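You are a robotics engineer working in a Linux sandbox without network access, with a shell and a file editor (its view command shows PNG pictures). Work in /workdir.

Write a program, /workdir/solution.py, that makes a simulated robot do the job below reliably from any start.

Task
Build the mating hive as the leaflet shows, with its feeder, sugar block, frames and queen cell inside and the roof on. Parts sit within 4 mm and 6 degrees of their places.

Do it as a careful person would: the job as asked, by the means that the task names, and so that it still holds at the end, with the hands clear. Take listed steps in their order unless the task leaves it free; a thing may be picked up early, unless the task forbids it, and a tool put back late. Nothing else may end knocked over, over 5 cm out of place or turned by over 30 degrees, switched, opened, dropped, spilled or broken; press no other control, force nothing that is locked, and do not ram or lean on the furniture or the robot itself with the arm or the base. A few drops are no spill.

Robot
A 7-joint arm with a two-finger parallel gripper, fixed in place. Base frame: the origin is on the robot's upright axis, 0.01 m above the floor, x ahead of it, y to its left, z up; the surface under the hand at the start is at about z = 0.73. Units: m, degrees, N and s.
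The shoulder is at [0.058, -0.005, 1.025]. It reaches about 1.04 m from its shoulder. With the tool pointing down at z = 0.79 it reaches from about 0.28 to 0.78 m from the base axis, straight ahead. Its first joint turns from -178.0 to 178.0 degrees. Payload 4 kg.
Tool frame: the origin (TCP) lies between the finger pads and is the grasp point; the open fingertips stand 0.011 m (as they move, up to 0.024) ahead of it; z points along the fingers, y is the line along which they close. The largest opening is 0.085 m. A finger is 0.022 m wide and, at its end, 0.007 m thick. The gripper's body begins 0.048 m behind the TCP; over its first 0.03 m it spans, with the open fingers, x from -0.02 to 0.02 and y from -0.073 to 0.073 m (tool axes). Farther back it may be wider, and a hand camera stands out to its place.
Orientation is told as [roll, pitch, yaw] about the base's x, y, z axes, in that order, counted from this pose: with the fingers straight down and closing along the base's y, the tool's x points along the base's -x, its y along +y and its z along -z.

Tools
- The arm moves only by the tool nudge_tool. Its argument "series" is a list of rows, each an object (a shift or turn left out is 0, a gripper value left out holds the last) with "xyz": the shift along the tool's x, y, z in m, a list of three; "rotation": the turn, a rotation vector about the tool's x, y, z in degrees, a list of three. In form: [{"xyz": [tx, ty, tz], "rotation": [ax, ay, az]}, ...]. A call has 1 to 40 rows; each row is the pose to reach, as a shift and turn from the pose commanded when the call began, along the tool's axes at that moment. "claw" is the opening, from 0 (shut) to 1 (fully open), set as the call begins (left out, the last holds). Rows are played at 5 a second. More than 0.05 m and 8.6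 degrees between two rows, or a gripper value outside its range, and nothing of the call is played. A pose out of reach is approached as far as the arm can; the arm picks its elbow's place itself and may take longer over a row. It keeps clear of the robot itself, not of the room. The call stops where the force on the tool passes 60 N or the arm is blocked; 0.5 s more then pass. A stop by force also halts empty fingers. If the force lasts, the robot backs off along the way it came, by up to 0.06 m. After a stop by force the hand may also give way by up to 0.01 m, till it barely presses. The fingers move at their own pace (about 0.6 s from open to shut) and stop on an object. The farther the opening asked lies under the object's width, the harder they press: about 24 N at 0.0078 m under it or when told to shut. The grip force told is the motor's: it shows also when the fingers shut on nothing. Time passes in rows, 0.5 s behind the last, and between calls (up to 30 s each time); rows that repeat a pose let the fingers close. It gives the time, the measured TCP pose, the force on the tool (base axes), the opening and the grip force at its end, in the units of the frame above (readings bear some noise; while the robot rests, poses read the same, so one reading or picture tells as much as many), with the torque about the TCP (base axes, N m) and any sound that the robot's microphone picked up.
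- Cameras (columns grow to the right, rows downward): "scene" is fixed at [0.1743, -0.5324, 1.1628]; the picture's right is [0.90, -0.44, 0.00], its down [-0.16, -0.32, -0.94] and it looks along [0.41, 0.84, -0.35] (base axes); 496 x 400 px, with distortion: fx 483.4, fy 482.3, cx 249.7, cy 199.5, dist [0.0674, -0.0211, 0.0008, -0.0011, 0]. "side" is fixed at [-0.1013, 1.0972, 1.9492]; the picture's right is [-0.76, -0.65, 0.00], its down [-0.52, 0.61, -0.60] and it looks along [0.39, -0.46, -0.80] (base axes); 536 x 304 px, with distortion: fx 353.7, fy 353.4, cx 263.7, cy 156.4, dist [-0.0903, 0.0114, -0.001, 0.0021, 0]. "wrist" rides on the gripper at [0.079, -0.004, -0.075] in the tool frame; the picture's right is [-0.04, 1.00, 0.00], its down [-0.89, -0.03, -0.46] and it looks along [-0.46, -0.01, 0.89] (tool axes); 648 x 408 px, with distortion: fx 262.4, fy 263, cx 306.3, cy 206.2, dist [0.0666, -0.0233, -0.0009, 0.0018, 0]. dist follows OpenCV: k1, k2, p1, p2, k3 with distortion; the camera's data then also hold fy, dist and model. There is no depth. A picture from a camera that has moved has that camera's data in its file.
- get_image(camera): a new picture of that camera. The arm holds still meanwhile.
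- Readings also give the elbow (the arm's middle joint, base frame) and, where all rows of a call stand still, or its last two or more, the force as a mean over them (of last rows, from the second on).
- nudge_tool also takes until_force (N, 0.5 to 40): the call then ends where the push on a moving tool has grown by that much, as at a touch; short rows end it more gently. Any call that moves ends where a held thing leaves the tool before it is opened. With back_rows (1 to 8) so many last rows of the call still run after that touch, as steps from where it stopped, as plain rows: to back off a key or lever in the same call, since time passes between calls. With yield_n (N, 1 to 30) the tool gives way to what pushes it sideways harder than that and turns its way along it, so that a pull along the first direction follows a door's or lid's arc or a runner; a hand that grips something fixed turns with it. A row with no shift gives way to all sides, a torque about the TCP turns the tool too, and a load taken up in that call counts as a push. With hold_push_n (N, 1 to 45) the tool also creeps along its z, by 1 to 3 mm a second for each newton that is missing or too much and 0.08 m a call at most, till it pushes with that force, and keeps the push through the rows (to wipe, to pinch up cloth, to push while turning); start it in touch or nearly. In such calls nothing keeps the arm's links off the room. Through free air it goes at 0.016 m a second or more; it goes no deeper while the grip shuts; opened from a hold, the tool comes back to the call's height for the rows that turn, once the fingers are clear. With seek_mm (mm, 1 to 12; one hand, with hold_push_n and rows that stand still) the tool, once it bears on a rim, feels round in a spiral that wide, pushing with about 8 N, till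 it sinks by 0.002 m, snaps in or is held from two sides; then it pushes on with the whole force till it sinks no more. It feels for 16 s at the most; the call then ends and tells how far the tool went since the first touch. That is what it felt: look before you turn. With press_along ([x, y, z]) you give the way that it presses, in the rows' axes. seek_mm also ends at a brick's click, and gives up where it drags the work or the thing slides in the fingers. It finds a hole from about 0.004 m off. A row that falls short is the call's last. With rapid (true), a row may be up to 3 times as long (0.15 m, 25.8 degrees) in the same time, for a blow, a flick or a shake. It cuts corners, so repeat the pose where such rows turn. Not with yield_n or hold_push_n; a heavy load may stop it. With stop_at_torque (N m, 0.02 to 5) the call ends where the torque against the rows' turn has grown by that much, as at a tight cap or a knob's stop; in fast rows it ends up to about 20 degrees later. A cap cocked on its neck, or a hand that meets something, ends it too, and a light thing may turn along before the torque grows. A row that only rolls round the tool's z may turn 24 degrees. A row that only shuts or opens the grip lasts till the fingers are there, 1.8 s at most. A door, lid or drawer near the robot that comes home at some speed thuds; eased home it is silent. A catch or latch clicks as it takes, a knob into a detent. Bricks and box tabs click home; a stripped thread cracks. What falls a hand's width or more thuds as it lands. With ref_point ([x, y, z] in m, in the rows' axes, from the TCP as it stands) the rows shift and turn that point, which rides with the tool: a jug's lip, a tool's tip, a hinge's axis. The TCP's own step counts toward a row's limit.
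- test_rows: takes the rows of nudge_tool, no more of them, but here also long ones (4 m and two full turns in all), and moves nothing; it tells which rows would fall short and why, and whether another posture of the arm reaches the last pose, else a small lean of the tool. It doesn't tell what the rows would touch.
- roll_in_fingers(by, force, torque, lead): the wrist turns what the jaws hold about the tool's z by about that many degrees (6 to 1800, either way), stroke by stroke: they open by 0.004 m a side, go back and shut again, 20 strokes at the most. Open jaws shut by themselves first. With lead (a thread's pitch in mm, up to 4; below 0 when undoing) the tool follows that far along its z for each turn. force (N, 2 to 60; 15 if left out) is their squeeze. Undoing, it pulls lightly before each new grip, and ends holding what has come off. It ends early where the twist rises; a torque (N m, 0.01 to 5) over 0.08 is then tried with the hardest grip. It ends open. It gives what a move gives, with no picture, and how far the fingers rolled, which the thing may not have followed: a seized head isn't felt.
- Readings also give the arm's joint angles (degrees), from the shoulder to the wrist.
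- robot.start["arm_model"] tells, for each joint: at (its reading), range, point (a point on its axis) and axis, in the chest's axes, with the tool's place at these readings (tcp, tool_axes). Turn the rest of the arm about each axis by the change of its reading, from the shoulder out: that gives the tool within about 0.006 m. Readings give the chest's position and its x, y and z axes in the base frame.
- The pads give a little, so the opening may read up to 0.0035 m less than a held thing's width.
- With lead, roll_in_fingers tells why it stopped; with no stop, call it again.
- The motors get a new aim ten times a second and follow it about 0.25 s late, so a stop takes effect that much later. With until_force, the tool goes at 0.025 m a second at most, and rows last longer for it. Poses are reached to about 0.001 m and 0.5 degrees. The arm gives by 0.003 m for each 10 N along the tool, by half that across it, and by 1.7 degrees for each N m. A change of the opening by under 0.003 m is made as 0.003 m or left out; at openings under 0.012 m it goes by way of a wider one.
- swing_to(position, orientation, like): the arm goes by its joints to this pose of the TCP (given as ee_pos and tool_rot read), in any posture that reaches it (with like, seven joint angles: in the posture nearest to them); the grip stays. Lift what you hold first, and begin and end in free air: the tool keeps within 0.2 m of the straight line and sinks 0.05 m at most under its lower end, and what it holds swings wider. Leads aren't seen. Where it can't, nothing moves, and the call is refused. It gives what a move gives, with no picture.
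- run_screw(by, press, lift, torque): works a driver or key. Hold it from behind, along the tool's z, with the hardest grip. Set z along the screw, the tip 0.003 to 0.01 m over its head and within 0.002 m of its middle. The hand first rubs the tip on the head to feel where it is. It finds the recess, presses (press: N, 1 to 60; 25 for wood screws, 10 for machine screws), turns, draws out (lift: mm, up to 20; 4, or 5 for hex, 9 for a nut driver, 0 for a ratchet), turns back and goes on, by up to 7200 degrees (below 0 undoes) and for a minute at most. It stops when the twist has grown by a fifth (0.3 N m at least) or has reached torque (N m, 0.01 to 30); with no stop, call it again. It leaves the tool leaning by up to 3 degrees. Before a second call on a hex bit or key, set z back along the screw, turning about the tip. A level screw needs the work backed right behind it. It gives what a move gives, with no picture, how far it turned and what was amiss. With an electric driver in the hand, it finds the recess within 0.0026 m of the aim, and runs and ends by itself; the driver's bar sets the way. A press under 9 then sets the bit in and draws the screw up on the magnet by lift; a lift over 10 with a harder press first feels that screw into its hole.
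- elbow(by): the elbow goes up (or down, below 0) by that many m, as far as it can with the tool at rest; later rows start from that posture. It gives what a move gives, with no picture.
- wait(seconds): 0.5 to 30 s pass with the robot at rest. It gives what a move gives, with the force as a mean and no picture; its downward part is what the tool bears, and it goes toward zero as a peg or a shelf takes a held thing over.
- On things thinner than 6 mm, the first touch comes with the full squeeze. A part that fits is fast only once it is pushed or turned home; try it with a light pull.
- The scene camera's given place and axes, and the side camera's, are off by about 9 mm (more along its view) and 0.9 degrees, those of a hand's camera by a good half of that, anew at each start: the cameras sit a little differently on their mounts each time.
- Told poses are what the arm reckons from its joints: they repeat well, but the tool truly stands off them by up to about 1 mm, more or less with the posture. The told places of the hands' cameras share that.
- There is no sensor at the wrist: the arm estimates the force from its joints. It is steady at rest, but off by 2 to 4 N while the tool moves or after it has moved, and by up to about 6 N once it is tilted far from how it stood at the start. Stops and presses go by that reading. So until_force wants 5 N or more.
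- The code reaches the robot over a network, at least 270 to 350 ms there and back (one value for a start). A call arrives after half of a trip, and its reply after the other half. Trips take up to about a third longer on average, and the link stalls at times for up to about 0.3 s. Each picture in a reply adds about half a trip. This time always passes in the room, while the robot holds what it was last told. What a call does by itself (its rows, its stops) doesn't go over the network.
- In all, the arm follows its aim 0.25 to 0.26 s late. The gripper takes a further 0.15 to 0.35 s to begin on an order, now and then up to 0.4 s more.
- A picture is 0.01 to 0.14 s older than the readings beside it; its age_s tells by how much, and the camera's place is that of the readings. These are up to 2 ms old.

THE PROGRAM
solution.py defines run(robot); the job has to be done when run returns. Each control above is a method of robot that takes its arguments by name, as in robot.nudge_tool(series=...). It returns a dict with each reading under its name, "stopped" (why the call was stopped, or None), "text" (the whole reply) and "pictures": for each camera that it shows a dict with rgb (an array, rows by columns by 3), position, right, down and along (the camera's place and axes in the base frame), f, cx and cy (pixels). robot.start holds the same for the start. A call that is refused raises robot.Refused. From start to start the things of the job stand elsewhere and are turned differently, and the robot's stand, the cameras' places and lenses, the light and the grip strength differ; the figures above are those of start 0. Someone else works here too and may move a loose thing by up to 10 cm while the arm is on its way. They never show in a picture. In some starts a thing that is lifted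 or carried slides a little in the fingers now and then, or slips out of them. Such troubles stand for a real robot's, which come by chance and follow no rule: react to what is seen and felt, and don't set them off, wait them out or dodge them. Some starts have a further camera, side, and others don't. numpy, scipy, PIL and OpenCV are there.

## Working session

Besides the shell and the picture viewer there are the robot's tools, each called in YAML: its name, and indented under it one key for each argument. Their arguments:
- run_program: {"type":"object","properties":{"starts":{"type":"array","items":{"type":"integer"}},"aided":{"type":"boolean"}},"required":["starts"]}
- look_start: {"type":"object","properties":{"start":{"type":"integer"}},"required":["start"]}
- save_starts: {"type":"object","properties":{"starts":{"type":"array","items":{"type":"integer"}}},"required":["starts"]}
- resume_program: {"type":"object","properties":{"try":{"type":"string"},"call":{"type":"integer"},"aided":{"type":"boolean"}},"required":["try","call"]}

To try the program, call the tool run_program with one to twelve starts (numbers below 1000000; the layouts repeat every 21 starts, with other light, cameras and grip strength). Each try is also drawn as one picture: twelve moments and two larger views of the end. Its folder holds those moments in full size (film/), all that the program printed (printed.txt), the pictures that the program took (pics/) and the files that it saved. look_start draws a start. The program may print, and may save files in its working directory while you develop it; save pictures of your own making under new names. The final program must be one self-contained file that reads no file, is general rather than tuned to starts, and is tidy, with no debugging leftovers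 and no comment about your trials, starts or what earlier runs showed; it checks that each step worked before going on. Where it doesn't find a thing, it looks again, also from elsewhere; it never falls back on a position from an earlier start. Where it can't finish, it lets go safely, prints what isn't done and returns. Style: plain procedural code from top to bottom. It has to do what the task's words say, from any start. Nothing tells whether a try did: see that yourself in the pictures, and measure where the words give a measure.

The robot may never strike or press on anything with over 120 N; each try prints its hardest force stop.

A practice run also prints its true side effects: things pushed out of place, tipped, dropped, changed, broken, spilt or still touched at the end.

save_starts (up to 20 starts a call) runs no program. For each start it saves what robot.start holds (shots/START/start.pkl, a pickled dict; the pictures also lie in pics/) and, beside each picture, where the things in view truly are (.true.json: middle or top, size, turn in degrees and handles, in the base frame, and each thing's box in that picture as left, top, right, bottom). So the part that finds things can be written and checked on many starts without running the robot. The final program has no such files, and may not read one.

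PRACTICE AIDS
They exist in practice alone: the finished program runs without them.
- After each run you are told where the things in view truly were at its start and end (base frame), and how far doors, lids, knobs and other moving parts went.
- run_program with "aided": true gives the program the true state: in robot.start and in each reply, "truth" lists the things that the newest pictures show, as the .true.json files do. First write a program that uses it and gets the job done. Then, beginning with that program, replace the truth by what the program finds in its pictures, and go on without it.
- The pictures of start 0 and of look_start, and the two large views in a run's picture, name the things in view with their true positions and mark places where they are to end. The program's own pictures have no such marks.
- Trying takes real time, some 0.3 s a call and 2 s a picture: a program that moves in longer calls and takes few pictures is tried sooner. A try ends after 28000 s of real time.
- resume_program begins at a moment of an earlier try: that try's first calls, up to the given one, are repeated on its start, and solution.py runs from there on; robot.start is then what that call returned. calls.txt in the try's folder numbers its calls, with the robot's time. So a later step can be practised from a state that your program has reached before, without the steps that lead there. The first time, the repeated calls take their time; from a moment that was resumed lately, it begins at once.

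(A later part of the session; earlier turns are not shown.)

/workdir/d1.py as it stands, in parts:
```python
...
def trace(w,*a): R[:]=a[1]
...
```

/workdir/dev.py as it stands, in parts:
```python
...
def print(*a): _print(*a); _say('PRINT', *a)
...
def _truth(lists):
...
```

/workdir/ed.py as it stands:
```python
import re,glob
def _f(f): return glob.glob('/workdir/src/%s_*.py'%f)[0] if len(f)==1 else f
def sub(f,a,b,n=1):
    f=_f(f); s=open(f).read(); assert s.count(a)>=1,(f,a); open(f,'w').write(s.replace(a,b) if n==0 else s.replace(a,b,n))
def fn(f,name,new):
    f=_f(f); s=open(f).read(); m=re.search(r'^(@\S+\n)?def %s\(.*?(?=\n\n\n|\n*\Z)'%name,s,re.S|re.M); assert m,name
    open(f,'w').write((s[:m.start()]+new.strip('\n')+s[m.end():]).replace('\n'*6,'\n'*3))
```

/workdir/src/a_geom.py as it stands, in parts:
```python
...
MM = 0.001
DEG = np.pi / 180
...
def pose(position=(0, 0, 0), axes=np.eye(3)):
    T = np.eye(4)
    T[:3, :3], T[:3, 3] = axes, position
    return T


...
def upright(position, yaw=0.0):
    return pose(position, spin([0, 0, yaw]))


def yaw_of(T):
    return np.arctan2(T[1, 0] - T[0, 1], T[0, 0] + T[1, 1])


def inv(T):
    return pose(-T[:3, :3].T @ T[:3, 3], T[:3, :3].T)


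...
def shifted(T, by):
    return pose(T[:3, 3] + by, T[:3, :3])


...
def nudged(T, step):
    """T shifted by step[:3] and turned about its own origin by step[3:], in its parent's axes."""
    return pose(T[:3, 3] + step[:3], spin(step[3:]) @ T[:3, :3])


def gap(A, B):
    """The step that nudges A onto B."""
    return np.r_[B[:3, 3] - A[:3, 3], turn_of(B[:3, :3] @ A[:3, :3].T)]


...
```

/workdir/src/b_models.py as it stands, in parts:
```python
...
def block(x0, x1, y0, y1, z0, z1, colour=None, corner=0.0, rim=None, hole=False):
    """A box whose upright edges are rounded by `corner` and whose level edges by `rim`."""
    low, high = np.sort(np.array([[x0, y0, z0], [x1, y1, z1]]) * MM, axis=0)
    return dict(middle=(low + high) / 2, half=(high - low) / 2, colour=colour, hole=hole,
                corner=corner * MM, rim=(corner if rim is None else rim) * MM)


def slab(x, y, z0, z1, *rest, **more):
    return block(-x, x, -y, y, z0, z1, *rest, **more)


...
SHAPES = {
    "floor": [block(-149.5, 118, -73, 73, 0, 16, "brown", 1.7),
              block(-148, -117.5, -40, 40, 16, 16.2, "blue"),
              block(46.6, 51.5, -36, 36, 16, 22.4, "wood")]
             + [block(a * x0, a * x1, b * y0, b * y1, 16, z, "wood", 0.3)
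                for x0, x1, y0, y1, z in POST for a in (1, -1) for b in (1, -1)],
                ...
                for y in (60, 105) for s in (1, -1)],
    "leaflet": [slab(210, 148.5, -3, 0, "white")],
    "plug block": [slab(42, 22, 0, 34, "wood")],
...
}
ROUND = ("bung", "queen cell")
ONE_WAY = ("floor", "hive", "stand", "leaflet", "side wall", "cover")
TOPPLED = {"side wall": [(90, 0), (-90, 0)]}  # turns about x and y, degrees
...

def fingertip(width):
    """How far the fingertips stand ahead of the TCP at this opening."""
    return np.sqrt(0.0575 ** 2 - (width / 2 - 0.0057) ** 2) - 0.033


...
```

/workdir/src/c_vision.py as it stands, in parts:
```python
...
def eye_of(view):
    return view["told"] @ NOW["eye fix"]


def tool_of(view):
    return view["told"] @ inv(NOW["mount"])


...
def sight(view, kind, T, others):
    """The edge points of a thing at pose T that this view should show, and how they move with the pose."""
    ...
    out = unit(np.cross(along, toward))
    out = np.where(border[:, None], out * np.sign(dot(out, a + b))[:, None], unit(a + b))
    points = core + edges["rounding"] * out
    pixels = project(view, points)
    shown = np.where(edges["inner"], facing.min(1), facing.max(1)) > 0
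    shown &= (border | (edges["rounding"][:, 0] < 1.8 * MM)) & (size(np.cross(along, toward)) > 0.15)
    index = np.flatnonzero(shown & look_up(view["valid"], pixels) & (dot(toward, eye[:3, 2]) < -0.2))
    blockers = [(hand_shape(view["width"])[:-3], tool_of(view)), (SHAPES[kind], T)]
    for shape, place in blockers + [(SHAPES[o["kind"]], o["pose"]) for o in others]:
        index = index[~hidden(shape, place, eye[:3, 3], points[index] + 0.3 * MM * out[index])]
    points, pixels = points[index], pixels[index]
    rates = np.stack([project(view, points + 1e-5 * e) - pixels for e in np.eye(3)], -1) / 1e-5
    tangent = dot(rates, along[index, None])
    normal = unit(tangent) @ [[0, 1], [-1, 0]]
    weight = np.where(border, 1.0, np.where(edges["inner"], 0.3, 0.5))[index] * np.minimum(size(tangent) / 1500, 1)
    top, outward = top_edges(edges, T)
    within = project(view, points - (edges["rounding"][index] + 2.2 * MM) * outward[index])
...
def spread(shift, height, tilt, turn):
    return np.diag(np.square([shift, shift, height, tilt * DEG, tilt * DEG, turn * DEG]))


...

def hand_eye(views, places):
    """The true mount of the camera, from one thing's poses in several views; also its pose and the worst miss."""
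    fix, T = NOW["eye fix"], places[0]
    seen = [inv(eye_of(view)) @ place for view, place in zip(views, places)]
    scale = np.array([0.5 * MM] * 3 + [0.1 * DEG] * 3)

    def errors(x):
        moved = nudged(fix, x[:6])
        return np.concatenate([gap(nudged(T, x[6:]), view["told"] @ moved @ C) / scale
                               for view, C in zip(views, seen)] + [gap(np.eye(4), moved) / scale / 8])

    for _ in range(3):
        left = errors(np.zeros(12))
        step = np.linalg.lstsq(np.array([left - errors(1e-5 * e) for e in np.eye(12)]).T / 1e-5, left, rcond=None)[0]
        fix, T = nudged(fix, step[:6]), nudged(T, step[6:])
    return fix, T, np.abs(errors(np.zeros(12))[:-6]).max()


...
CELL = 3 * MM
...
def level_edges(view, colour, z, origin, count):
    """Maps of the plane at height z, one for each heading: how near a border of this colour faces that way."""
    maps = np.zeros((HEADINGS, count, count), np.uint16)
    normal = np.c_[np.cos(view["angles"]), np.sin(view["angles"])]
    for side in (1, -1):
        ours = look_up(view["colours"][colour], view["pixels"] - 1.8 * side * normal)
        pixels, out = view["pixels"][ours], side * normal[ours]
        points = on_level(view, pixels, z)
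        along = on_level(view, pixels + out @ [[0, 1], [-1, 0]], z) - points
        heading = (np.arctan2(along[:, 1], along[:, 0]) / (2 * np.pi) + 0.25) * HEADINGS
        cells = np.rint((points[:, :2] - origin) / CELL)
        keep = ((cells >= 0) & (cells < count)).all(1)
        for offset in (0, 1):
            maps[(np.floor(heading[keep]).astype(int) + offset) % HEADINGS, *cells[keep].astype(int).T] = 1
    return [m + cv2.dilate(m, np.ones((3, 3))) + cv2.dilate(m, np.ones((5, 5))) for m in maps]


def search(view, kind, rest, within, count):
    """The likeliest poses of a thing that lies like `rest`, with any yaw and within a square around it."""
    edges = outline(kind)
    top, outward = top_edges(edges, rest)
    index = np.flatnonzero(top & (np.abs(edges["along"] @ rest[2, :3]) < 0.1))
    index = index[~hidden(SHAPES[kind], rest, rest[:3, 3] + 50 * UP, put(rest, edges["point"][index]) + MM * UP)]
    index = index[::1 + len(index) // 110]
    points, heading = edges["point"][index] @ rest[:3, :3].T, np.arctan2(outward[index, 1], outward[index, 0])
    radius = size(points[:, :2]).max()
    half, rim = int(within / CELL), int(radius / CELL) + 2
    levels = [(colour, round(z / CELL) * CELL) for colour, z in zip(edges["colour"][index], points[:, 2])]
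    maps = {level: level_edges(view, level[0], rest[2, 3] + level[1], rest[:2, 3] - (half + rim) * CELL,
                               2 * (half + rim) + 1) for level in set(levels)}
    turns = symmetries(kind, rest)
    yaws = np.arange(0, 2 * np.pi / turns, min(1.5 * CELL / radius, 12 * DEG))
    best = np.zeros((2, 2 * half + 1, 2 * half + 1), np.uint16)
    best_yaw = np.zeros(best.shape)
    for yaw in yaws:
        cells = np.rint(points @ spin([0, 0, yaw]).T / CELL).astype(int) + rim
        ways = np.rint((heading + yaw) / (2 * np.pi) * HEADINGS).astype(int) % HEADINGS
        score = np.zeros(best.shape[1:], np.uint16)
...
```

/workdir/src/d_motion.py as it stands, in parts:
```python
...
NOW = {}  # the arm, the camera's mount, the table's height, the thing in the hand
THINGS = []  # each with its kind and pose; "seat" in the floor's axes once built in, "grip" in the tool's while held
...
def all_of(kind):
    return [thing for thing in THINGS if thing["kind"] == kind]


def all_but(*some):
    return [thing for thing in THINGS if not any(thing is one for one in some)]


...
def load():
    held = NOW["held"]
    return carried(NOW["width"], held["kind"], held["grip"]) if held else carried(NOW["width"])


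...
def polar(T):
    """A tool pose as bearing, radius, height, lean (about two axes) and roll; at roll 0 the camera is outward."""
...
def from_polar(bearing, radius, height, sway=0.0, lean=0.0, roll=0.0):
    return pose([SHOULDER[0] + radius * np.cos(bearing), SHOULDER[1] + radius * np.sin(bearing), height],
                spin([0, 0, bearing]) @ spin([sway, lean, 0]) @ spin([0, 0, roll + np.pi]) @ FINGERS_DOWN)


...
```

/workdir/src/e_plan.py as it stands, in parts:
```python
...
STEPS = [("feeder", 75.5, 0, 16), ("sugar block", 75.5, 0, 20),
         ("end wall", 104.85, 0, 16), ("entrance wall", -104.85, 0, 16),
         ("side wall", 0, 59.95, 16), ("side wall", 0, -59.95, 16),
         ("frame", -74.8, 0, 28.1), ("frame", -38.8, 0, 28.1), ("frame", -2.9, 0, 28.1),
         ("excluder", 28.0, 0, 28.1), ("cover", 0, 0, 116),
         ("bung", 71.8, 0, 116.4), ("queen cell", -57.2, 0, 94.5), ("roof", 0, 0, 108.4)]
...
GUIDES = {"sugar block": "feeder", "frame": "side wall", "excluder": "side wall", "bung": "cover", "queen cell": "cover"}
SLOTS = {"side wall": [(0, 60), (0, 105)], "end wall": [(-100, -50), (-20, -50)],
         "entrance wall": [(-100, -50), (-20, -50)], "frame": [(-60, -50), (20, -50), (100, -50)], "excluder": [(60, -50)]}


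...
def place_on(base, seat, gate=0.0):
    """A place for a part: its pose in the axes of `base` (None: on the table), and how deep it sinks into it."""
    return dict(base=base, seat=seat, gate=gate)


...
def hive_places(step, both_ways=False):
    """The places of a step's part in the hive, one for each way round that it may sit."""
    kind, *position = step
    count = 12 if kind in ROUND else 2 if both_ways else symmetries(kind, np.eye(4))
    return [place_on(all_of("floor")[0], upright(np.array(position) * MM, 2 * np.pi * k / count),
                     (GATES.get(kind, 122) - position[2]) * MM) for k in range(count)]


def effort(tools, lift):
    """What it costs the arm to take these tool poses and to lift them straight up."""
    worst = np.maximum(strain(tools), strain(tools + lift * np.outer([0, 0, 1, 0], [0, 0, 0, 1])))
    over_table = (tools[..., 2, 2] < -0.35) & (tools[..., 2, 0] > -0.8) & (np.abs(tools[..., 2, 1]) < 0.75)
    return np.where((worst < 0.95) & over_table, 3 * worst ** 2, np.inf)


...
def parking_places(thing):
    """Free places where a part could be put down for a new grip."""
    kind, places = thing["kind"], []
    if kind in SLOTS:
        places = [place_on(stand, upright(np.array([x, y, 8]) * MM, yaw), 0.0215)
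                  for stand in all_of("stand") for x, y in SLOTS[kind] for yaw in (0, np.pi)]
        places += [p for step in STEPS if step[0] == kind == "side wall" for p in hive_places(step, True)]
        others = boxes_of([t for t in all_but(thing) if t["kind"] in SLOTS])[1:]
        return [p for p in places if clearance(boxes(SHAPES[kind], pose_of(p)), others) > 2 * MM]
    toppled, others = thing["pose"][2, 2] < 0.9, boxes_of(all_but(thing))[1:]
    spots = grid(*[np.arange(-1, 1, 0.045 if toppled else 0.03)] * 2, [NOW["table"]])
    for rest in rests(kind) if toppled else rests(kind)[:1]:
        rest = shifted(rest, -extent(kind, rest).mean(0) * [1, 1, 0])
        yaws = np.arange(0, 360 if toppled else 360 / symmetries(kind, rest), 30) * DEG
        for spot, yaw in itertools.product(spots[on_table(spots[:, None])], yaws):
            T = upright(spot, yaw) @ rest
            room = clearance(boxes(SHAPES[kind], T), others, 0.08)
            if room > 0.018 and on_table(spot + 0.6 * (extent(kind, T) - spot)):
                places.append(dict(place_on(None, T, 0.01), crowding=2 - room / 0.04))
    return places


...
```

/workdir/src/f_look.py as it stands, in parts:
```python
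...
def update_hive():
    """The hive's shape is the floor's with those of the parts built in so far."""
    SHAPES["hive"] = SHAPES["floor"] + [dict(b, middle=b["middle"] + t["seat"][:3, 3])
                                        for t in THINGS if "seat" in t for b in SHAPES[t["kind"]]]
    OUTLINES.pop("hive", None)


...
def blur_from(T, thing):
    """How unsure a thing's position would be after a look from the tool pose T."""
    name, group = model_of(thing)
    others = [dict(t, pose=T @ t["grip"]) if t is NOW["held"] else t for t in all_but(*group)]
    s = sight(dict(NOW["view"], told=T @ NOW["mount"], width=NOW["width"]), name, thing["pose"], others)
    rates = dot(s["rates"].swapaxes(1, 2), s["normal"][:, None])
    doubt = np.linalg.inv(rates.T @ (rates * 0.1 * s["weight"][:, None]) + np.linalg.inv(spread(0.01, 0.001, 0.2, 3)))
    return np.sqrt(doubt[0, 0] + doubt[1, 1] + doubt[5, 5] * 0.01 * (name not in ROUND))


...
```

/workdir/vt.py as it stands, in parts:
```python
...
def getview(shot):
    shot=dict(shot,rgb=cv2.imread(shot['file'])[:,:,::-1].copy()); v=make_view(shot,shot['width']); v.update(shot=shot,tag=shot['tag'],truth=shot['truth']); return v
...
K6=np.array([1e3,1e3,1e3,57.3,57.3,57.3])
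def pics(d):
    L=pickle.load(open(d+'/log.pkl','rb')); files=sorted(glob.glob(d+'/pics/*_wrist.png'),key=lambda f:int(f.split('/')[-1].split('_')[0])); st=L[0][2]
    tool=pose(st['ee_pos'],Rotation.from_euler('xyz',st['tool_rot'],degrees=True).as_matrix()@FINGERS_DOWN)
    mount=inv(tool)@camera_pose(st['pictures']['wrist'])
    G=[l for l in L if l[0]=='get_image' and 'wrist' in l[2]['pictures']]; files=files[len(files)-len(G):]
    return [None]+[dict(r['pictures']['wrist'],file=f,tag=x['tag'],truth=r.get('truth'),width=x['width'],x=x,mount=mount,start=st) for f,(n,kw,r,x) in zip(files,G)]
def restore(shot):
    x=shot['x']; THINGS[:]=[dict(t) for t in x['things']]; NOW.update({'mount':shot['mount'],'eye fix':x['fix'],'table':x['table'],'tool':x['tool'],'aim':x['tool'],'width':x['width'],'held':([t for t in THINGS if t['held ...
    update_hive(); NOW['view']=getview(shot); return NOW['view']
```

```bash
cd /workdir && cat > st.py <<'E'
import sys,re,numpy as np,collections
S=collections.defaultdict(list)
for d in sys.argv[1:]:
    for l in open(d+'/trace.txt'):
        m=re.search(r'(confirm|track|guide|examine|neighbour) ([a-z ]+) ([\d.]+)/(\d+)/([\d.]+)',l)
        if m: S[m[1],m[2]].append([float(m[3]),float(m[4]),float(m[5])])
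for k in sorted(S):
    v=np.array(S[k]); print('%-9s %-13s n%3d sup min %.2f med %.2f | exp min %3d med %3d | paint min %.2f med %.2f'%(*k,len(v),v[:,0].min(),np.median(v[:,0]),v[:,1].min(),np.median(v[:,1]),v[:,2].min(),np.median(v[:,2])))
E
python st.py runs/012_* runs/010_* runs/011_* | grep -v guide; grep -h "SEEK\|LOST\|moved" runs/0*/trace.txt | cut -c1-200
```

```text
 404  841.2 SEEK floor [ 0.6  0.9  0.2  0.3 -0.2  0.1] {'name': 'hive floor', 'centre': [0.53, 0.476, 0.791], 'size': [0.268, 0.146, 0.122], 'yaw': -89.0, 'tilt': 0, 'foot_top_z': [0.73, 0.852]}
 410  855.6 SEEK floor [ 0.0  0.0 -0.0  0.0  0.0  0.0] {'name': 'hive floor', 'centre': [0.53, 0.476, 0.791], 'size': [0.268, 0.146, 0.122], 'yaw': -89.0, 'tilt': 0, 'foot_top_z': [0.73, 0.852]}
 416  870.0 SEEK floor [ 0.0  0.0 -0.0  0.0  0.0  0.0] {'name': 'hive floor', 'centre': [0.53, 0.476, 0.791], 'size': [0.268, 0.146, 0.122], 'yaw': -89.0, 'tilt': 0, 'foot_top_z': [0.73, 0.852]}
 422  883.9 SEEK floor [ 0.0  0.0 -0.0  0.0  0.0  0.0] {'name': 'hive floor', 'centre': [0.53, 0.476, 0.791], 'size': [0.268, 0.146, 0.122], 'yaw': -89.0, 'tilt': 0, 'foot_top_z': [0.73, 0.852]}
  43  100.2 SEEK floor [ 67.8 -53.2  -0.3   0.0   0.0   0.7] {'name': 'hive floor', 'centre': [0.604, -0.157, 0.803], 'size': [0.268, 0.146, 0.122], 'yaw': -67.0, 'tilt': 0, 'foot_top_z': [0.742, 0.86
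  35   80.1 SEEK feeder [ -1.1 -51.7  -0.4  -0.2  -0.1  -0.0] {'name': 'hive feeder', 'centre': [0.422, -0.045, 0.773], 'size': [0.047, 0.085, 0.058], 'yaw': -103.0, 'tilt': 0, 'foot_top_z': [0.744, 0
  65  144.5 SEEK sugar block [ -39.2   67.8 -160.3    0.5   -0.4  179.2] {'name': 'sugar block', 'centre': [0.565, -0.103, 0.751], 'size': [0.037, 0.072, 0.072], 'yaw': -60.0, 'tilt': 90, 'foot_top_z'
 338  743.1 SEEK floor [ 1.8 -0.2 -0.2  0.3 -0.1  0.3] {'name': 'hive floor', 'centre': [0.767, 0.051, 0.796], 'size': [0.268, 0.146, 0.122], 'yaw': 149.0, 'tilt': 0, 'foot_top_z': [0.735, 0.857]}
 344  751.5 SEEK floor [ 0.0  0.0 -0.7  0.0  0.0  0.0] {'name': 'hive floor', 'centre': [0.767, 0.051, 0.796], 'size': [0.268, 0.146, 0.122], 'yaw': 149.0, 'tilt': 0, 'foot_top_z': [0.735, 0.857]}
 350  760.0 SEEK floor [ 0.0  0.0 -0.7  0.0  0.0  0.0] {'name': 'hive floor', 'centre': [0.767, 0.051, 0.796], 'size': [0.268, 0.146, 0.122], 'yaw': 149.0, 'tilt': 0, 'foot_top_z': [0.735, 0.857]}
 353  765.1 PRINT bung: the floor has moved
 361  781.8 SEEK floor [ 0.0  0.0 -0.7  0.0  0.0  0.0] {'name': 'hive floor', 'centre': [0.767, 0.051, 0.796], 'size': [0.268, 0.146, 0.122], 'yaw': 149.0, 'tilt': 0, 'foot_top_z': [0.735, 0.857]}
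 367  790.1 SEEK floor [ 0.0  0.0 -0.7  0.0  0.0  0.0] {'name': 'hive floor', 'centre': [0.767, 0.051, 0.796], 'size': [0.268, 0.146, 0.122], 'yaw': 149.0, 'tilt': 0, 'foot_top_z': [0.735, 0.857]}
 373  800.1 SEEK floor [ 0.0  0.0 -0.7  0.0  0.0  0.0] {'name': 'hive floor', 'centre': [0.767, 0.051, 0.796], 'size': [0.268, 0.146, 0.122], 'yaw': 149.0, 'tilt': 0, 'foot_top_z': [0.735, 0.857]}
 376  806.0 PRINT bung: the floor has moved
 384  823.9 SEEK floor [ 0.0  0.0 -0.7  0.0  0.0  0.0] {'name': 'hive floor', 'centre': [0.767, 0.051, 0.796], 'size': [0.268, 0.146, 0.122], 'yaw': 149.0, 'tilt': 0, 'foot_top_z': [0.735, 0.857]}
 390  832.3 SEEK floor [ 0.0  0.0 -0.7  0.0  0.0  0.0] {'name': 'hive floor', 'centre': [0.767, 0.051, 0.796], 'size': [0.268, 0.146, 0.122], 'yaw': 149.0, 'tilt': 0, 'foot_top_z': [0.735, 0.857]}
 396  840.8 SEEK floor [ 0.0  0.0 -0.7  0.0  0.0  0.0] {'name': 'hive floor', 'centre': [0.767, 0.051, 0.796], 'size': [0.268, 0.146, 0.122], 'yaw': 149.0, 'tilt': 0, 'foot_top_z': [0.735, 0.857]}
 399  846.0 PRINT bung: the floor has moved
 406  857.4 SEEK floor [ 0.0  0.0 -0.7  0.0  0.0  0.0] {'name': 'hive floor', 'centre': [0.767, 0.051, 0.796], 'size': [0.268, 0.146, 0.122], 'yaw': 149.0, 'tilt': 0, 'foot_top_z': [0.735, 0.857]}
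 412  865.8 SEEK floor [ 0.0  0.0 -0.7  0.0  0.0  0.0] {'name': 'hive floor', 'centre': [0.767, 0.051, 0.796], 'size': [0.268, 0.146, 0.122], 'yaw': 149.0, 'tilt': 0, 'foot_top_z': [0.735, 0.857]}
 418  874.3 SEEK floor [ 0.0  0.0 -0.7  0.0  0.0  0.0] {'name': 'hive floor', 'centre': [0.767, 0.051, 0.796], 'size': [0.268, 0.146, 0.122], 'yaw': 149.0, 'tilt': 0, 'foot_top_z': [0.735, 0.857]}
 421  879.5 PRINT bung: the floor has moved
 429  896.2 SEEK floor [ 0.0  0.0 -0.7  0.0  0.0  0.0] {'name': 'hive floor', 'centre': [0.767, 0.051, 0.796], 'size': [0.268, 0.146, 0.122], 'yaw': 149.0, 'tilt': 0, 'foot_top_z': [0.735, 0.857]}
 435  904.6 SEEK floor [ 0.0  0.0 -0.7  0.0  0.0  0.0] {'name': 'hive floor', 'centre': [0.767, 0.051, 0.796], 'size': [0.268, 0.146, 0.122], 'yaw': 149.0, 'tilt': 0, 'foot_top_z': [0.735, 0.857]}
 441  913.3 SEEK floor [ 0.0  0.0 -0.7  0.0  0.0  0.0] {'name': 'hive floor', 'centre': [0.767, 0.051, 0.796], 'size': [0.268, 0.146, 0.122], 'yaw': 149.0, 'tilt': 0, 'foot_top_z': [0.735, 0.857]}
 444  918.5 PRINT bung: the floor has moved
 453  937.4 SEEK floor [ 0.0  0.0 -0.7  0.0  0.0  0.0] {'name': 'hive floor', 'centre': [0.767, 0.051, 0.796], 'size': [0.268, 0.146, 0.122], 'yaw': 149.0, 'tilt': 0, 'foot_top_z': [0.735, 0.857]}
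 459  946.0 SEEK floor [ 0.0  0.0 -0.7  0.0  0.0  0.0] {'name': 'hive floor', 'centre': [0.767, 0.051, 0.796], 'size': [0.268, 0.146, 0.122], 'yaw': 149.0, 'tilt': 0, 'foot_top_z': [0.735, 0.857]}
 465  954.5 SEEK floor [ 0.0  0.0 -0.7  0.0  0.0  0.0] {'name': 'hive floor', 'centre': [0.767, 0.051, 0.796], 'size': [0.268, 0.146, 0.122], 'yaw': 149.0, 'tilt': 0, 'foot_top_z': [0.735, 0.857]}
 468  959.6 PRINT bung: the floor has moved
 476  976.3 SEEK floor [ 0.0  0.0 -0.7  0.0  0.0  0.0] {'name': 'hive floor', 'centre': [0.767, 0.051, 0.796], 'size': [0.268, 0.146, 0.122], 'yaw': 149.0, 'tilt': 0, 'foot_top_z': [0.735, 0.857]}
 482  984.7 SEEK floor [ 0.0  0.0 -0.7  0.0  0.0  0.0] {'name': 'hive floor', 'centre': [0.767, 0.051, 0.796], 'size': [0.268, 0.146, 0.122], 'yaw': 149.0, 'tilt': 0, 'foot_top_z': [0.735, 0.857]}
 488  993.1 SEEK floor [ 0.0  0.0 -0.7  0.0  0.0  0.0] {'name': 'hive floor', 'centre': [0.767, 0.051, 0.796], 'size': [0.268, 0.146, 0.122], 'yaw': 149.0, 'tilt': 0, 'foot_top_z': [0.735, 0.857]}
 491  998.2 PRINT bung: the floor has moved
  57  132.3 LOST sugar block [-15.2   5.3 193.7] 112.20680544846017
  60  136.9 SEEK sugar block [  -5.2  -11.9 -112.4   -2.1   -1.7   13.9] {'name': 'sugar block', 'centre': [0.918, 0.182, 0.769], 'size': [0.037, 0.072, 0.072], 'yaw': -108.0, 'tilt': 0, 'foot_top_z':
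  35   78.5 LOST feeder [ -0.5   0.5 118.5] 64.32492063687279
  39   84.8 SEEK feeder [-60.1  -0.5 -64.7   0.1   0.0   1.8] {'name': 'hive feeder', 'centre': [0.561, 0.154, 0.76], 'size': [0.047, 0.085, 0.058], 'yaw': 147.0, 'tilt': 81, 'foot_top_z': [0.732, 0.7
 354  761.9 SEEK floor [ 0.3  0.3  0.0 -0.1  0.2 -0.5] {'name': 'hive floor', 'centre': [0.661, -0.084, 0.793], 'size': [0.268, 0.146, 0.122], 'yaw': -157.0, 'tilt': 0, 'foot_top_z': [0.732, 0.854]}
 360  769.9 SEEK floor [ 0.0  0.0 -0.4  0.0  0.0  0.0] {'name': 'hive floor', 'centre': [0.661, -0.084, 0.793], 'size': [0.268, 0.146, 0.122], 'yaw': -157.0, 'tilt': 0, 'foot_top_z': [0.732, 0.854]}
 366  778.4 SEEK floor [ 0.0  0.0 -0.4  0.0  0.0  0.0] {'name': 'hive floor', 'centre': [0.661, -0.084, 0.793], 'size': [0.268, 0.146, 0.122], 'yaw': -157.0, 'tilt': 0, 'foot_top_z': [0.732, 0.854]}
 369  783.2 PRINT bung: the floor has moved
 376  792.4 SEEK floor [ 0.0  0.0 -0.4  0.0  0.0  0.0] {'name': 'hive floor', 'centre': [0.661, -0.084, 0.793], 'size': [0.268, 0.146, 0.122], 'yaw': -157.0, 'tilt': 0, 'foot_top_z': [0.732, 0.854]}
 382  805.4 SEEK floor [ 0.0  0.0 -0.4  0.0  0.0  0.0] {'name': 'hive floor', 'centre': [0.661, -0.084, 0.793], 'size': [0.268, 0.146, 0.122], 'yaw': -157.0, 'tilt': 0, 'foot_top_z': [0.732, 0.854]}
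 388  818.4 SEEK floor [ 0.0  0.0 -0.4  0.0  0.0  0.0] {'name': 'hive floor', 'centre': [0.661, -0.084, 0.793], 'size': [0.268, 0.146, 0.122], 'yaw': -157.0, 'tilt': 0, 'foot_top_z': [0.732, 0.854]}
 395  831.9 PRINT bung: the floor has moved
 402  843.5 SEEK floor [ 0.0  0.0 -0.4  0.0  0.0  0.0] {'name': 'hive floor', 'centre': [0.661, -0.084, 0.793], 'size': [0.268, 0.146, 0.122], 'yaw': -157.0, 'tilt': 0, 'foot_top_z': [0.732, 0.854]}
 408  852.0 SEEK floor [ 0.0  0.0 -0.4  0.0  0.0  0.0] {'name': 'hive floor', 'centre': [0.661, -0.084, 0.793], 'size': [0.268, 0.146, 0.122], 'yaw': -157.0, 'tilt': 0, 'foot_top_z': [0.732, 0.854]}
 414  860.4 SEEK floor [ 0.0  0.0 -0.4  0.0  0.0  0.0] {'name': 'hive floor', 'centre': [0.661, -0.084, 0.793], 'size': [0.268, 0.146, 0.122], 'yaw': -157.0, 'tilt': 0, 'foot_top_z': [0.732, 0.854]}
 417  865.3 PRINT bung: the floor has moved
 424  880.3 SEEK floor [ 0.0  0.0 -0.4  0.0  0.0  0.0] {'name': 'hive floor', 'centre': [0.661, -0.084, 0.793], 'size': [0.268, 0.146, 0.122], 'yaw': -157.0, 'tilt': 0, 'foot_top_z': [0.732, 0.854]}
 430  893.6 SEEK floor [ 0.0  0.0 -0.4  0.0  0.0  0.0] {'name': 'hive floor', 'centre': [0.661, -0.084, 0.793], 'size': [0.268, 0.146, 0.122], 'yaw': -157.0, 'tilt': 0, 'foot_top_z': [0.732, 0.854]}
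 438  909.0 SEEK floor [ 0.0  0.0 -0.4  0.0  0.0  0.0] {'name': 'hive floor', 'centre': [0.661, -0.084, 0.793], 'size': [0.268, 0.146, 0.122], 'yaw': -157.0, 'tilt': 0, 'foot_top_z': [0.732, 0.854]}
 441  916.7 PRINT bung: the floor has moved
 448  929.2 SEEK floor [ 0.0  0.0 -0.4  0.0  0.0  0.0] {'name': 'hive floor', 'centre': [0.661, -0.084, 0.793], 'size': [0.268, 0.146, 0.122], 'yaw': -157.0, 'tilt': 0, 'foot_top_z': [0.732, 0.854]}
 454  937.5 SEEK floor [ 0.0  0.0 -0.4  0.0  0.0  0.0] {'name': 'hive floor', 'centre': [0.661, -0.084, 0.793], 'size': [0.268, 0.146, 0.122], 'yaw': -157.0, 'tilt': 0, 'foot_top_z': [0.732, 0.854]}
 462  951.1 SEEK floor [ 0.0  0.0 -0.4  0.0  0.0  0.0] {'name': 'hive floor', 'centre': [0.661, -0.084, 0.793], 'size': [0.268, 0.146, 0.122], 'yaw': -157.0, 'tilt': 0, 'foot_top_z': [0.732, 0.854]}
 465  957.8 PRINT bung: the floor has moved
 472  968.6 SEEK floor [ 0.0  0.0 -0.4  0.0  0.0  0.0] {'name': 'hive floor', 'centre': [0.661, -0.084, 0.793], 'size': [0.268, 0.146, 0.122], 'yaw': -157.0, 'tilt': 0, 'foot_top_z': [0.732, 0.854]}
 478  980.8 SEEK floor [ 0.0  0.0 -0.4  0.0  0.0  0.0] {'name': 'hive floor', 'centre': [0.661, -0.084, 0.793], 'size': [0.268, 0.146, 0.122], 'yaw': -157.0, 'tilt': 0, 'foot_top_z': [0.732, 0.854]}
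 484  993.1 SEEK floor [ 0.0  0.0 -0.4  0.0  0.0  0.0] {'name': 'hive floor', 'centre': [0.661, -0.084, 0.793], 'size': [0.268, 0.146, 0.122], 'yaw': -157.0, 'tilt': 0, 'foot_top_z': [0.732, 0.854]}
 487  999.8 PRINT bung: the floor has moved
 494 1011.5 SEEK floor [ 0.0  0.0 -0.4  0.0  0.0  0.0] {'name': 'hive floor', 'centre': [0.661, -0.084, 0.793], 'size': [0.268, 0.146, 0.122], 'yaw': -157.0, 'tilt': 0, 'foot_top_z': [0.732, 0.854]}
 500 1023.1 SEEK floor [ 0.0  0.0 -0.4  0.0  0.0  0.0] {'name': 'hive floor', 'centre': [0.661, -0.084, 0.793], 'size': [0.268, 0.146, 0.122], 'yaw': -157.0, 'tilt': 0, 'foot_top_z': [0.732, 0.854]}
 506 1034.7 SEEK floor [ 0.0  0.0 -0.4  0.0  0.0  0.0] {'name': 'hive floor', 'centre': [0.661, -0.084, 0.793], 'size': [0.268, 0.146, 0.122], 'yaw': -157.0, 'tilt': 0, 'foot_top_z': [0.732, 0.854]}
 509 1041.3 PRINT bung: the floor has movedTraceback (most recent call last):
  File "/workdir/st.py", line 4, in <module>
    for l in open(d+'/trace.txt'):
             ~~~~^^^^^^^^^^^^^^^^
FileNotFoundError: [Errno 2] No such file or directory: 'runs/011_start5/trace.txt'
```

```bash
cd /workdir && python st.py runs/012_* runs/010_* | grep -v guide; for d in runs/012_start5 runs/012_start9 runs/010_start0; do grep -A12 "PLAN ('bung" $d/trace.txt | grep "floor" | head -3 | cut -c1-110; done
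```

```text
confirm   bung          n  6 sup min 0.75 med 0.84 | exp min  53 med  58 | paint min 1.00 med 1.00
confirm   cover         n  4 sup min 0.83 med 0.95 | exp min 173 med 237 | paint min 0.99 med 1.00
confirm   end wall      n  7 sup min 0.63 med 0.89 | exp min  66 med  78 | paint min 1.00 med 1.00
confirm   entrance wall n  6 sup min 0.90 med 0.93 | exp min  58 med  70 | paint min 1.00 med 1.00
confirm   excluder      n  4 sup min 0.81 med 0.88 | exp min  97 med 117 | paint min 1.00 med 1.00
confirm   feeder        n  9 sup min 0.84 med 0.92 | exp min 101 med 135 | paint min 0.73 med 0.98
confirm   floor         n188 sup min 0.00 med 0.49 | exp min   0 med 433 | paint min 0.15 med 0.78
confirm   frame         n 12 sup min 0.65 med 0.92 | exp min  70 med 135 | paint min 1.00 med 1.00
confirm   queen cell    n  1 sup min 0.76 med 0.76 | exp min  42 med  42 | paint min 1.00 med 1.00
confirm   roof          n  1 sup min 0.91 med 0.91 | exp min 179 med 179 | paint min 1.00 med 1.00
confirm   side wall     n 14 sup min 0.80 med 0.89 | exp min 100 med 136 | paint min 0.89 med 1.00
confirm   stand         n  3 sup min 0.76 med 0.81 | exp min 286 med 445 | paint min 0.93 med 0.95
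confirm   sugar block   n 10 sup min 0.97 med 0.98 | exp min  55 med  61 | paint min 1.00 med 1.00
track     bung          n  6 sup min 0.73 med 0.82 | exp min  55 med  58 | paint min 1.00 med 1.00
track     cover         n  4 sup min 0.96 med 0.96 | exp min 192 med 271 | paint min 1.00 med 1.00
track     end wall      n  7 sup min 0.76 med 0.98 | exp min  64 med  77 | paint min 1.00 med 1.00
track     entrance wall n  6 sup min 0.82 med 0.98 | exp min  65 med  84 | paint min 1.00 med 1.00
track     excluder      n  4 sup min 0.94 med 0.96 | exp min  83 med  95 | paint min 1.00 med 1.00
track     feeder        n  9 sup min 0.14 med 0.82 | exp min 138 med 151 | paint min 0.55 med 0.89
track     floor         n331 sup min 0.00 med 0.77 | exp min   0 med 390 | paint min 0.40 med 0.83
track     frame         n 12 sup min 0.96 med 0.99 | exp min  89 med  91 | paint min 1.00 med 1.00
track     queen cell    n  1 sup min 0.74 med 0.74 | exp min  65 med  65 | paint min 1.00 med 1.00
track     roof          n  1 sup min 0.93 med 0.93 | exp min 153 med 153 | paint min 0.99 med 0.99
track     side wall     n 14 sup min 0.73 med 0.89 | exp min 115 med 151 | paint min 0.89 med 1.00
track     stand         n 31 sup min 0.69 med 0.75 | exp min 245 med 278 | paint min 0.81 med 0.95
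track     sugar block   n 10 sup min 0.96 med 0.99 | exp min  72 med  81 | paint min 1.00 med 1.00
 297  652.1   confirm floor 0.58/537/0.88 [-0.5  0.9  0.8  0.3  0.2  0.1] pic 104
 300  656.8   track floor 0.47/339/0.88 [-0.4  0.2  0.2 -0.1  0.1  0.1] pic 105
 303  661.5   track floor 0.52/307/0.82 [-0.7 -0.2  0.2  0.0  0.1  0.0] pic 106
```

```bash
cd /workdir && grep -l "pic 104" runs/012_*/trace.txt runs/010_start0/trace.txt >/dev/null; for d in runs/012_* runs/010_start0; do echo $d $(awk '/PLAN/{k=$4} /confirm floor/{printf "%s:%s ", substr(k,3,3), substr($5,1,4)}' $d/trace.txt | cut -c1-330); done; grep -n "297  652.1" runs/01*/trace.txt | cut -c1-40; grep "track feeder 0.1" runs/01*/trace.txt
```

```text
runs/012_start11 fee:0.88 fee:0.87 sug:0.87 sug:0.82 end:0.80 end:0.78 ent:0.77 ent:0.82 ent:0.75 sid:0.80 sid:0.78 sid:0.76 sid:0.76 fra:0.72 fra:0.68 fra:0.70 fra:0.68 fra:0.60 fra:0.60 exc:0.64 exc:0.65 cov:0.69 cov:0.82 bun:0.75 bun:0.09 bun:0.19 bun:0.22 bun:0.34 bun:0.20 bun:0.32 bun:0.09 bun:0.23 bun:0.18 bun:0.33 bun:0.21 bun:0.32 bun:0.
runs/012_start5 fee:0.90 fee:0.86 sug:0.87 sug:0.84
runs/012_start7 sug:0.89 sug:0.85 end:0.87 end:0.84 ent:0.85 ent:0.78 sid:0.78 sid:0.75 sid:0.74 sid:0.79 sid:0.77 sid:0.80 fra:0.77 fra:0.76 fra:0.77 fra:0.75 fra:0.74 fra:0.76 exc:0.72 exc:0.73 cov:0.61 cov:0.87 bun:0.79 bun:0.14 bun:0.38 bun:0.19 bun:0.19 bun:0.17 bun:0.18 bun:0.15 bun:0.19 bun:0.33 bun:0.21 bun:0.32 bun:0.17 bun:0.31 bun:0.
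runs/012_start9 fee:0.80 fee:0.78 sug:0.86 sug:0.86 end:0.87 end:0.84 ent:0.89 ent:0.89 sid:0.81 sid:0.88 sid:0.76 sid:0.77
runs/010_start0 fee:0.89 sug:0.87 end:0.89 ent:0.87 sid:0.81 sid:0.80 fra:0.84 fra:0.85 fra:0.75 exc:0.80 cov:0.87 bun:0.58 que:0.65 roo:0.00 roo:0.00 roo:0.00 roo:0.00 roo:0.00 roo:0.00 roo:0.00 roo:0.00
runs/010_start0/trace.txt:212: 297  652.
runs/010_start0/trace.txt:213: 297  652.
runs/010_start2/trace.txt:  31   73.1   track feeder 0.14/151/0.55 [-1.2 -0.2  0.2 -0.0 -0.0  0.3] pic 12
```

```bash
cd /workdir && python - <<'E'
from ed import *
sub('b','''    "leaflet": [slab(210, 148.5, -3, 0, "white")],''','''    "leaflet": [block(-210, 210, -148.5, 0, -3, 0, "white"), block(-210, 210, 0, 148.5, -3, 0)],''')
sub('b','''ROUND = ("bung", "queen cell")
ONE_WAY = ("floor", "hive", "stand", "leaflet", "side wall", "cover")''','''SLOTS = {"side wall": [(0, 60), (0, 105)], "end wall": [(-100, -50), (-20, -50)], "excluder": [(60, -50)],
         "entrance wall": [(-100, -50), (-20, -50)], "frame": [(-60, -50), (20, -50), (100, -50)]}
ROUND = ("bung", "queen cell")
ONE_WAY = ("floor", "hive", "stand", "full stand", "leaflet", "side wall", "cover")''')
sub('b','''def fingertip(width):''','''def set_at(kind, position, **changes):
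    """The blocks of a thing that stands at this position in the axes of another."""
    return [dict(b, middle=b["middle"] + position, **changes) for b in SHAPES[kind]]


def slots_for(kind):
    return [np.array([x, y, 8]) * MM for x, y in SLOTS.get(kind, [])]


SHAPES["full stand"] = (
    SHAPES["stand"] + [b for slot in slots_for("end wall") for b in set_at("end wall", slot, colour=None)]
    + [b for kind in ("frame", "excluder", "side wall") for slot in slots_for(kind) for b in set_at(kind, slot)])


def fingertip(width):''')
sub('e','''SLOTS = {"side wall": [(0, 60), (0, 105)], "end wall": [(-100, -50), (-20, -50)],
         "entrance wall": [(-100, -50), (-20, -50)], "frame": [(-60, -50), (20, -50), (100, -50)], "excluder": [(60, -50)]}
''','')
sub('e','''        places = [place_on(stand, upright(np.array([x, y, 8]) * MM, yaw), 0.0215)
                  for stand in all_of("stand") for x, y in SLOTS[kind] for yaw in (0, np.pi)]
        places += [p for step in STEPS if step[0] == kind == "side wall" for p in hive_places(step, True)]''','''        places = slot_places(kind) + [p for step in STEPS if step[0] == kind == "side wall"
                                      for p in hive_places(step, True)]''')
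sub('e','''def effort(tools, lift):''','''def slot_places(kind):
    """The places of a part in the stand."""
    return [place_on(stand, upright(slot, yaw), 0.0215)
            for stand in all_of("stand") for slot in slots_for(kind) for yaw in (0, np.pi)]


def effort(tools, lift):''')
sub('c','''    for shape, place in blockers + [(SHAPES[o["kind"]], o["pose"]) for o in others]:''','''    blockers += [(SHAPES[o["kind"]], tool_of(view) @ o["grip"] if o is NOW["held"] else o["pose"]) for o in others]
    for shape, place in blockers:''')
fn('c','hand_eye','''
def hand_eye(views, results, T):
    """The true mount of the camera, from the fits of one upright thing near T to several views.

    Also gives the thing's pose and how badly the fits disagree."""
    seen = [inv(eye_of(view)) @ r["pose"] for view, r in zip(views, results)]
    trust = [np.linalg.cholesky(np.linalg.inv(4 * r["doubt"] + spread(0.3 * MM, 0.3 * MM, 0.05, 0.05))).T
             for r in results]

    def poses(x):
        return nudged(NOW["eye fix"], x[:6]), upright(T[:3, 3] + x[6:9], yaw_of(T) + x[9])

    def errors(x):
        fix, place = poses(x)
        return np.concatenate([weights @ gap(place, view["told"] @ fix @ C) for view, C, weights in zip(views, seen, trust)]
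                              + [gap(np.eye(4), fix) / np.repeat([6 * MM, 0.8 * DEG], 3)])

    x = np.zeros(10)
    for _ in range(3):
        left = errors(x)
        x += np.linalg.lstsq(np.array([left - errors(x + 1e-5 * e) for e in np.eye(10)]).T / 1e-5, left, rcond=None)[0]
    return *poses(x), np.sqrt(np.mean(errors(x) ** 2))
''')
sub('c','def search(view, kind, rest, within, count):','def search(views, kind, rest, within, count):')
sub('c','''    maps = {level: level_edges(view, level[0], rest[2, 3] + level[1], rest[:2, 3] - (half + rim) * CELL,
                               2 * (half + rim) + 1) for level in set(levels)}''','''    maps = {level: sum(level_edges(view, level[0], rest[2, 3] + level[1], rest[:2, 3] - (half + rim) * CELL,
                                   2 * (half + rim) + 1) for view in views) for level in set(levels)}''')
sub('c','''    return [m + cv2.dilate(m, np.ones((3, 3))) + cv2.dilate(m, np.ones((5, 5))) for m in maps]''','''    return np.array([m + cv2.dilate(m, np.ones((3, 3))) + cv2.dilate(m, np.ones((5, 5))) for m in maps])''')
sub('f','''    SHAPES["hive"] = SHAPES["floor"] + [dict(b, middle=b["middle"] + t["seat"][:3, 3])
                                        for t in THINGS if "seat" in t for b in SHAPES[t["kind"]]]''','''    SHAPES["hive"] = SHAPES["floor"] + [b for t in THINGS if "seat" in t for b in set_at(t["kind"], t["seat"][:3, 3])]''')
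sub('f','''    others = [dict(t, pose=T @ t["grip"]) if t is NOW["held"] else t for t in all_but(*group)]
    s = sight(dict(NOW["view"], told=T @ NOW["mount"], width=NOW["width"]), name, thing["pose"], others)''','''    s = sight(dict(NOW["view"], told=T @ NOW["mount"], width=NOW["width"]), name, thing["pose"], all_but(*group))''')
E
cat > t.py <<'E'
exec(open('vt.py').read())
exec(open('dev.py').read().split('_KIND=')[1].split('class _Log')[0].join(['_KIND=','']))
np.set_printoptions(precision=0)
ims=[]; LEAF=pickle.load(open('leaf.pkl','rb'))
for n in (7,5,9,11):
    d='runs/012_start%d'%n
    P=pics(d); restore(P[11]); V=[getview(p) for p in P[1:11]]; NOW['held']=None
    if not all_of('leaflet'): THINGS+=_truth([[LEAF[n]]])
    L=all_of('leaflet')[0]; sc=P[1]['start']['pictures']['scene']; S=all_of('stand')[0]
    NOW.update(bearing=polar(pose(sc['position']+np.array(sc['along'])*(0.8-sc['position'][2])/sc['along'][2]))[0])
    m=from_polar(NOW["bearing"], 0.55, NOW["table"])[:3, 3]; t0=time.time()
    print(*['%.2f %s'%(s,(gap(L['pose'],T)*K6)[[0,1,5]]) for s,T in search(V,'leaflet',shifted(USUAL['leaflet'][0],m),0.7,5)],'%.1f'%(time.time()-t0))
    print('   ',*['%.2f %s'%(s,(gap(S['pose'],T)*K6)[[0,1,5]]) for v in V[:5] for s,T in search([v],'full stand',pose(m),0.7,1)],'%.1f'%(time.time()-t0))
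    print('   ',*['%.2f %s'%(s,(gap(S['pose'],T)*K6)[[0,1,5]]) for s,T in search(V,'full stand',pose(m),0.7,3)],'%.1f'%(time.time()-t0))
E
python t.py
```

```text
5.83 [-1. -4. -0.] 5.60 [ -7. -22.  -0.] 5.60 [ 5. 14. -0.] 5.41 [11. 35. -0.] 5.34 [-13. -43.  -0.] 0.8
    0.14 [-120. -560.   81.] 0.30 [  -3. -347. -101.] 0.56 [-15.   1.   0.] 0.50 [0. 1. 0.] 0.34 [-3.  1.  0.] 5.9
    2.12 [ 0. -2.  0.] 2.05 [   6. -338.  -92.] 1.93 [   3. -356.  -92.] 7.9
3.99 [-600. -418. -180.] 3.98 [-603. -376. -180.] 3.86 [-603. -394. -180.] 3.85 [-606. -334. -180.] 3.80 [-603. -358. -180.] 0.7
    0.18 [-772. -839.   77.] 0.17 [  14. -374.   69.] 0.26 [  50. -155.   -3.] 0.54 [-1. -2.  0.] 0.50 [-1. -2.  0.] 5.7
    2.09 [-1. -2.  0.] 1.61 [-19.  -8.   0.] 1.53 [17.  4.  0.] 7.4
5.48 [-5. 14.  1.] 5.43 [-2. -4.  1.] 5.42 [-8. 32.  1.] 5.30 [-11.  50.   1.] 5.21 [  1. -22.  -0.] 0.7
    0.14 [-644. -851.   89.] 0.22 [ 130. -308. -104.] 0.42 [-2.  1. -0.] 0.56 [-2.  1. -0.] 0.41 [-2.  1. -0.] 5.8
    2.39 [-2.  1. -0.] 1.86 [-20.  -5.  -2.] 1.79 [ 142. -290.  -89.] 7.6
4.67 [ 1. -4.  0.] 4.51 [-2. 17.  0.] 4.41 [  4. -22.   0.] 4.29 [-5. 35.  0.] 4.11 [  7. -43.   0.] 0.7
    0.15 [ 118. -826.  -89.] 0.21 [ 151. -301.  176.] 0.45 [-14.  -4.   0.] 0.52 [-2. -1.  0.] 0.44 [-2. -1. -1.] 5.7
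    2.02 [ 1. -4. -1.] 1.83 [-17.  -4.   0.] 1.62 [ 10. -82.   0.] 7.4
```

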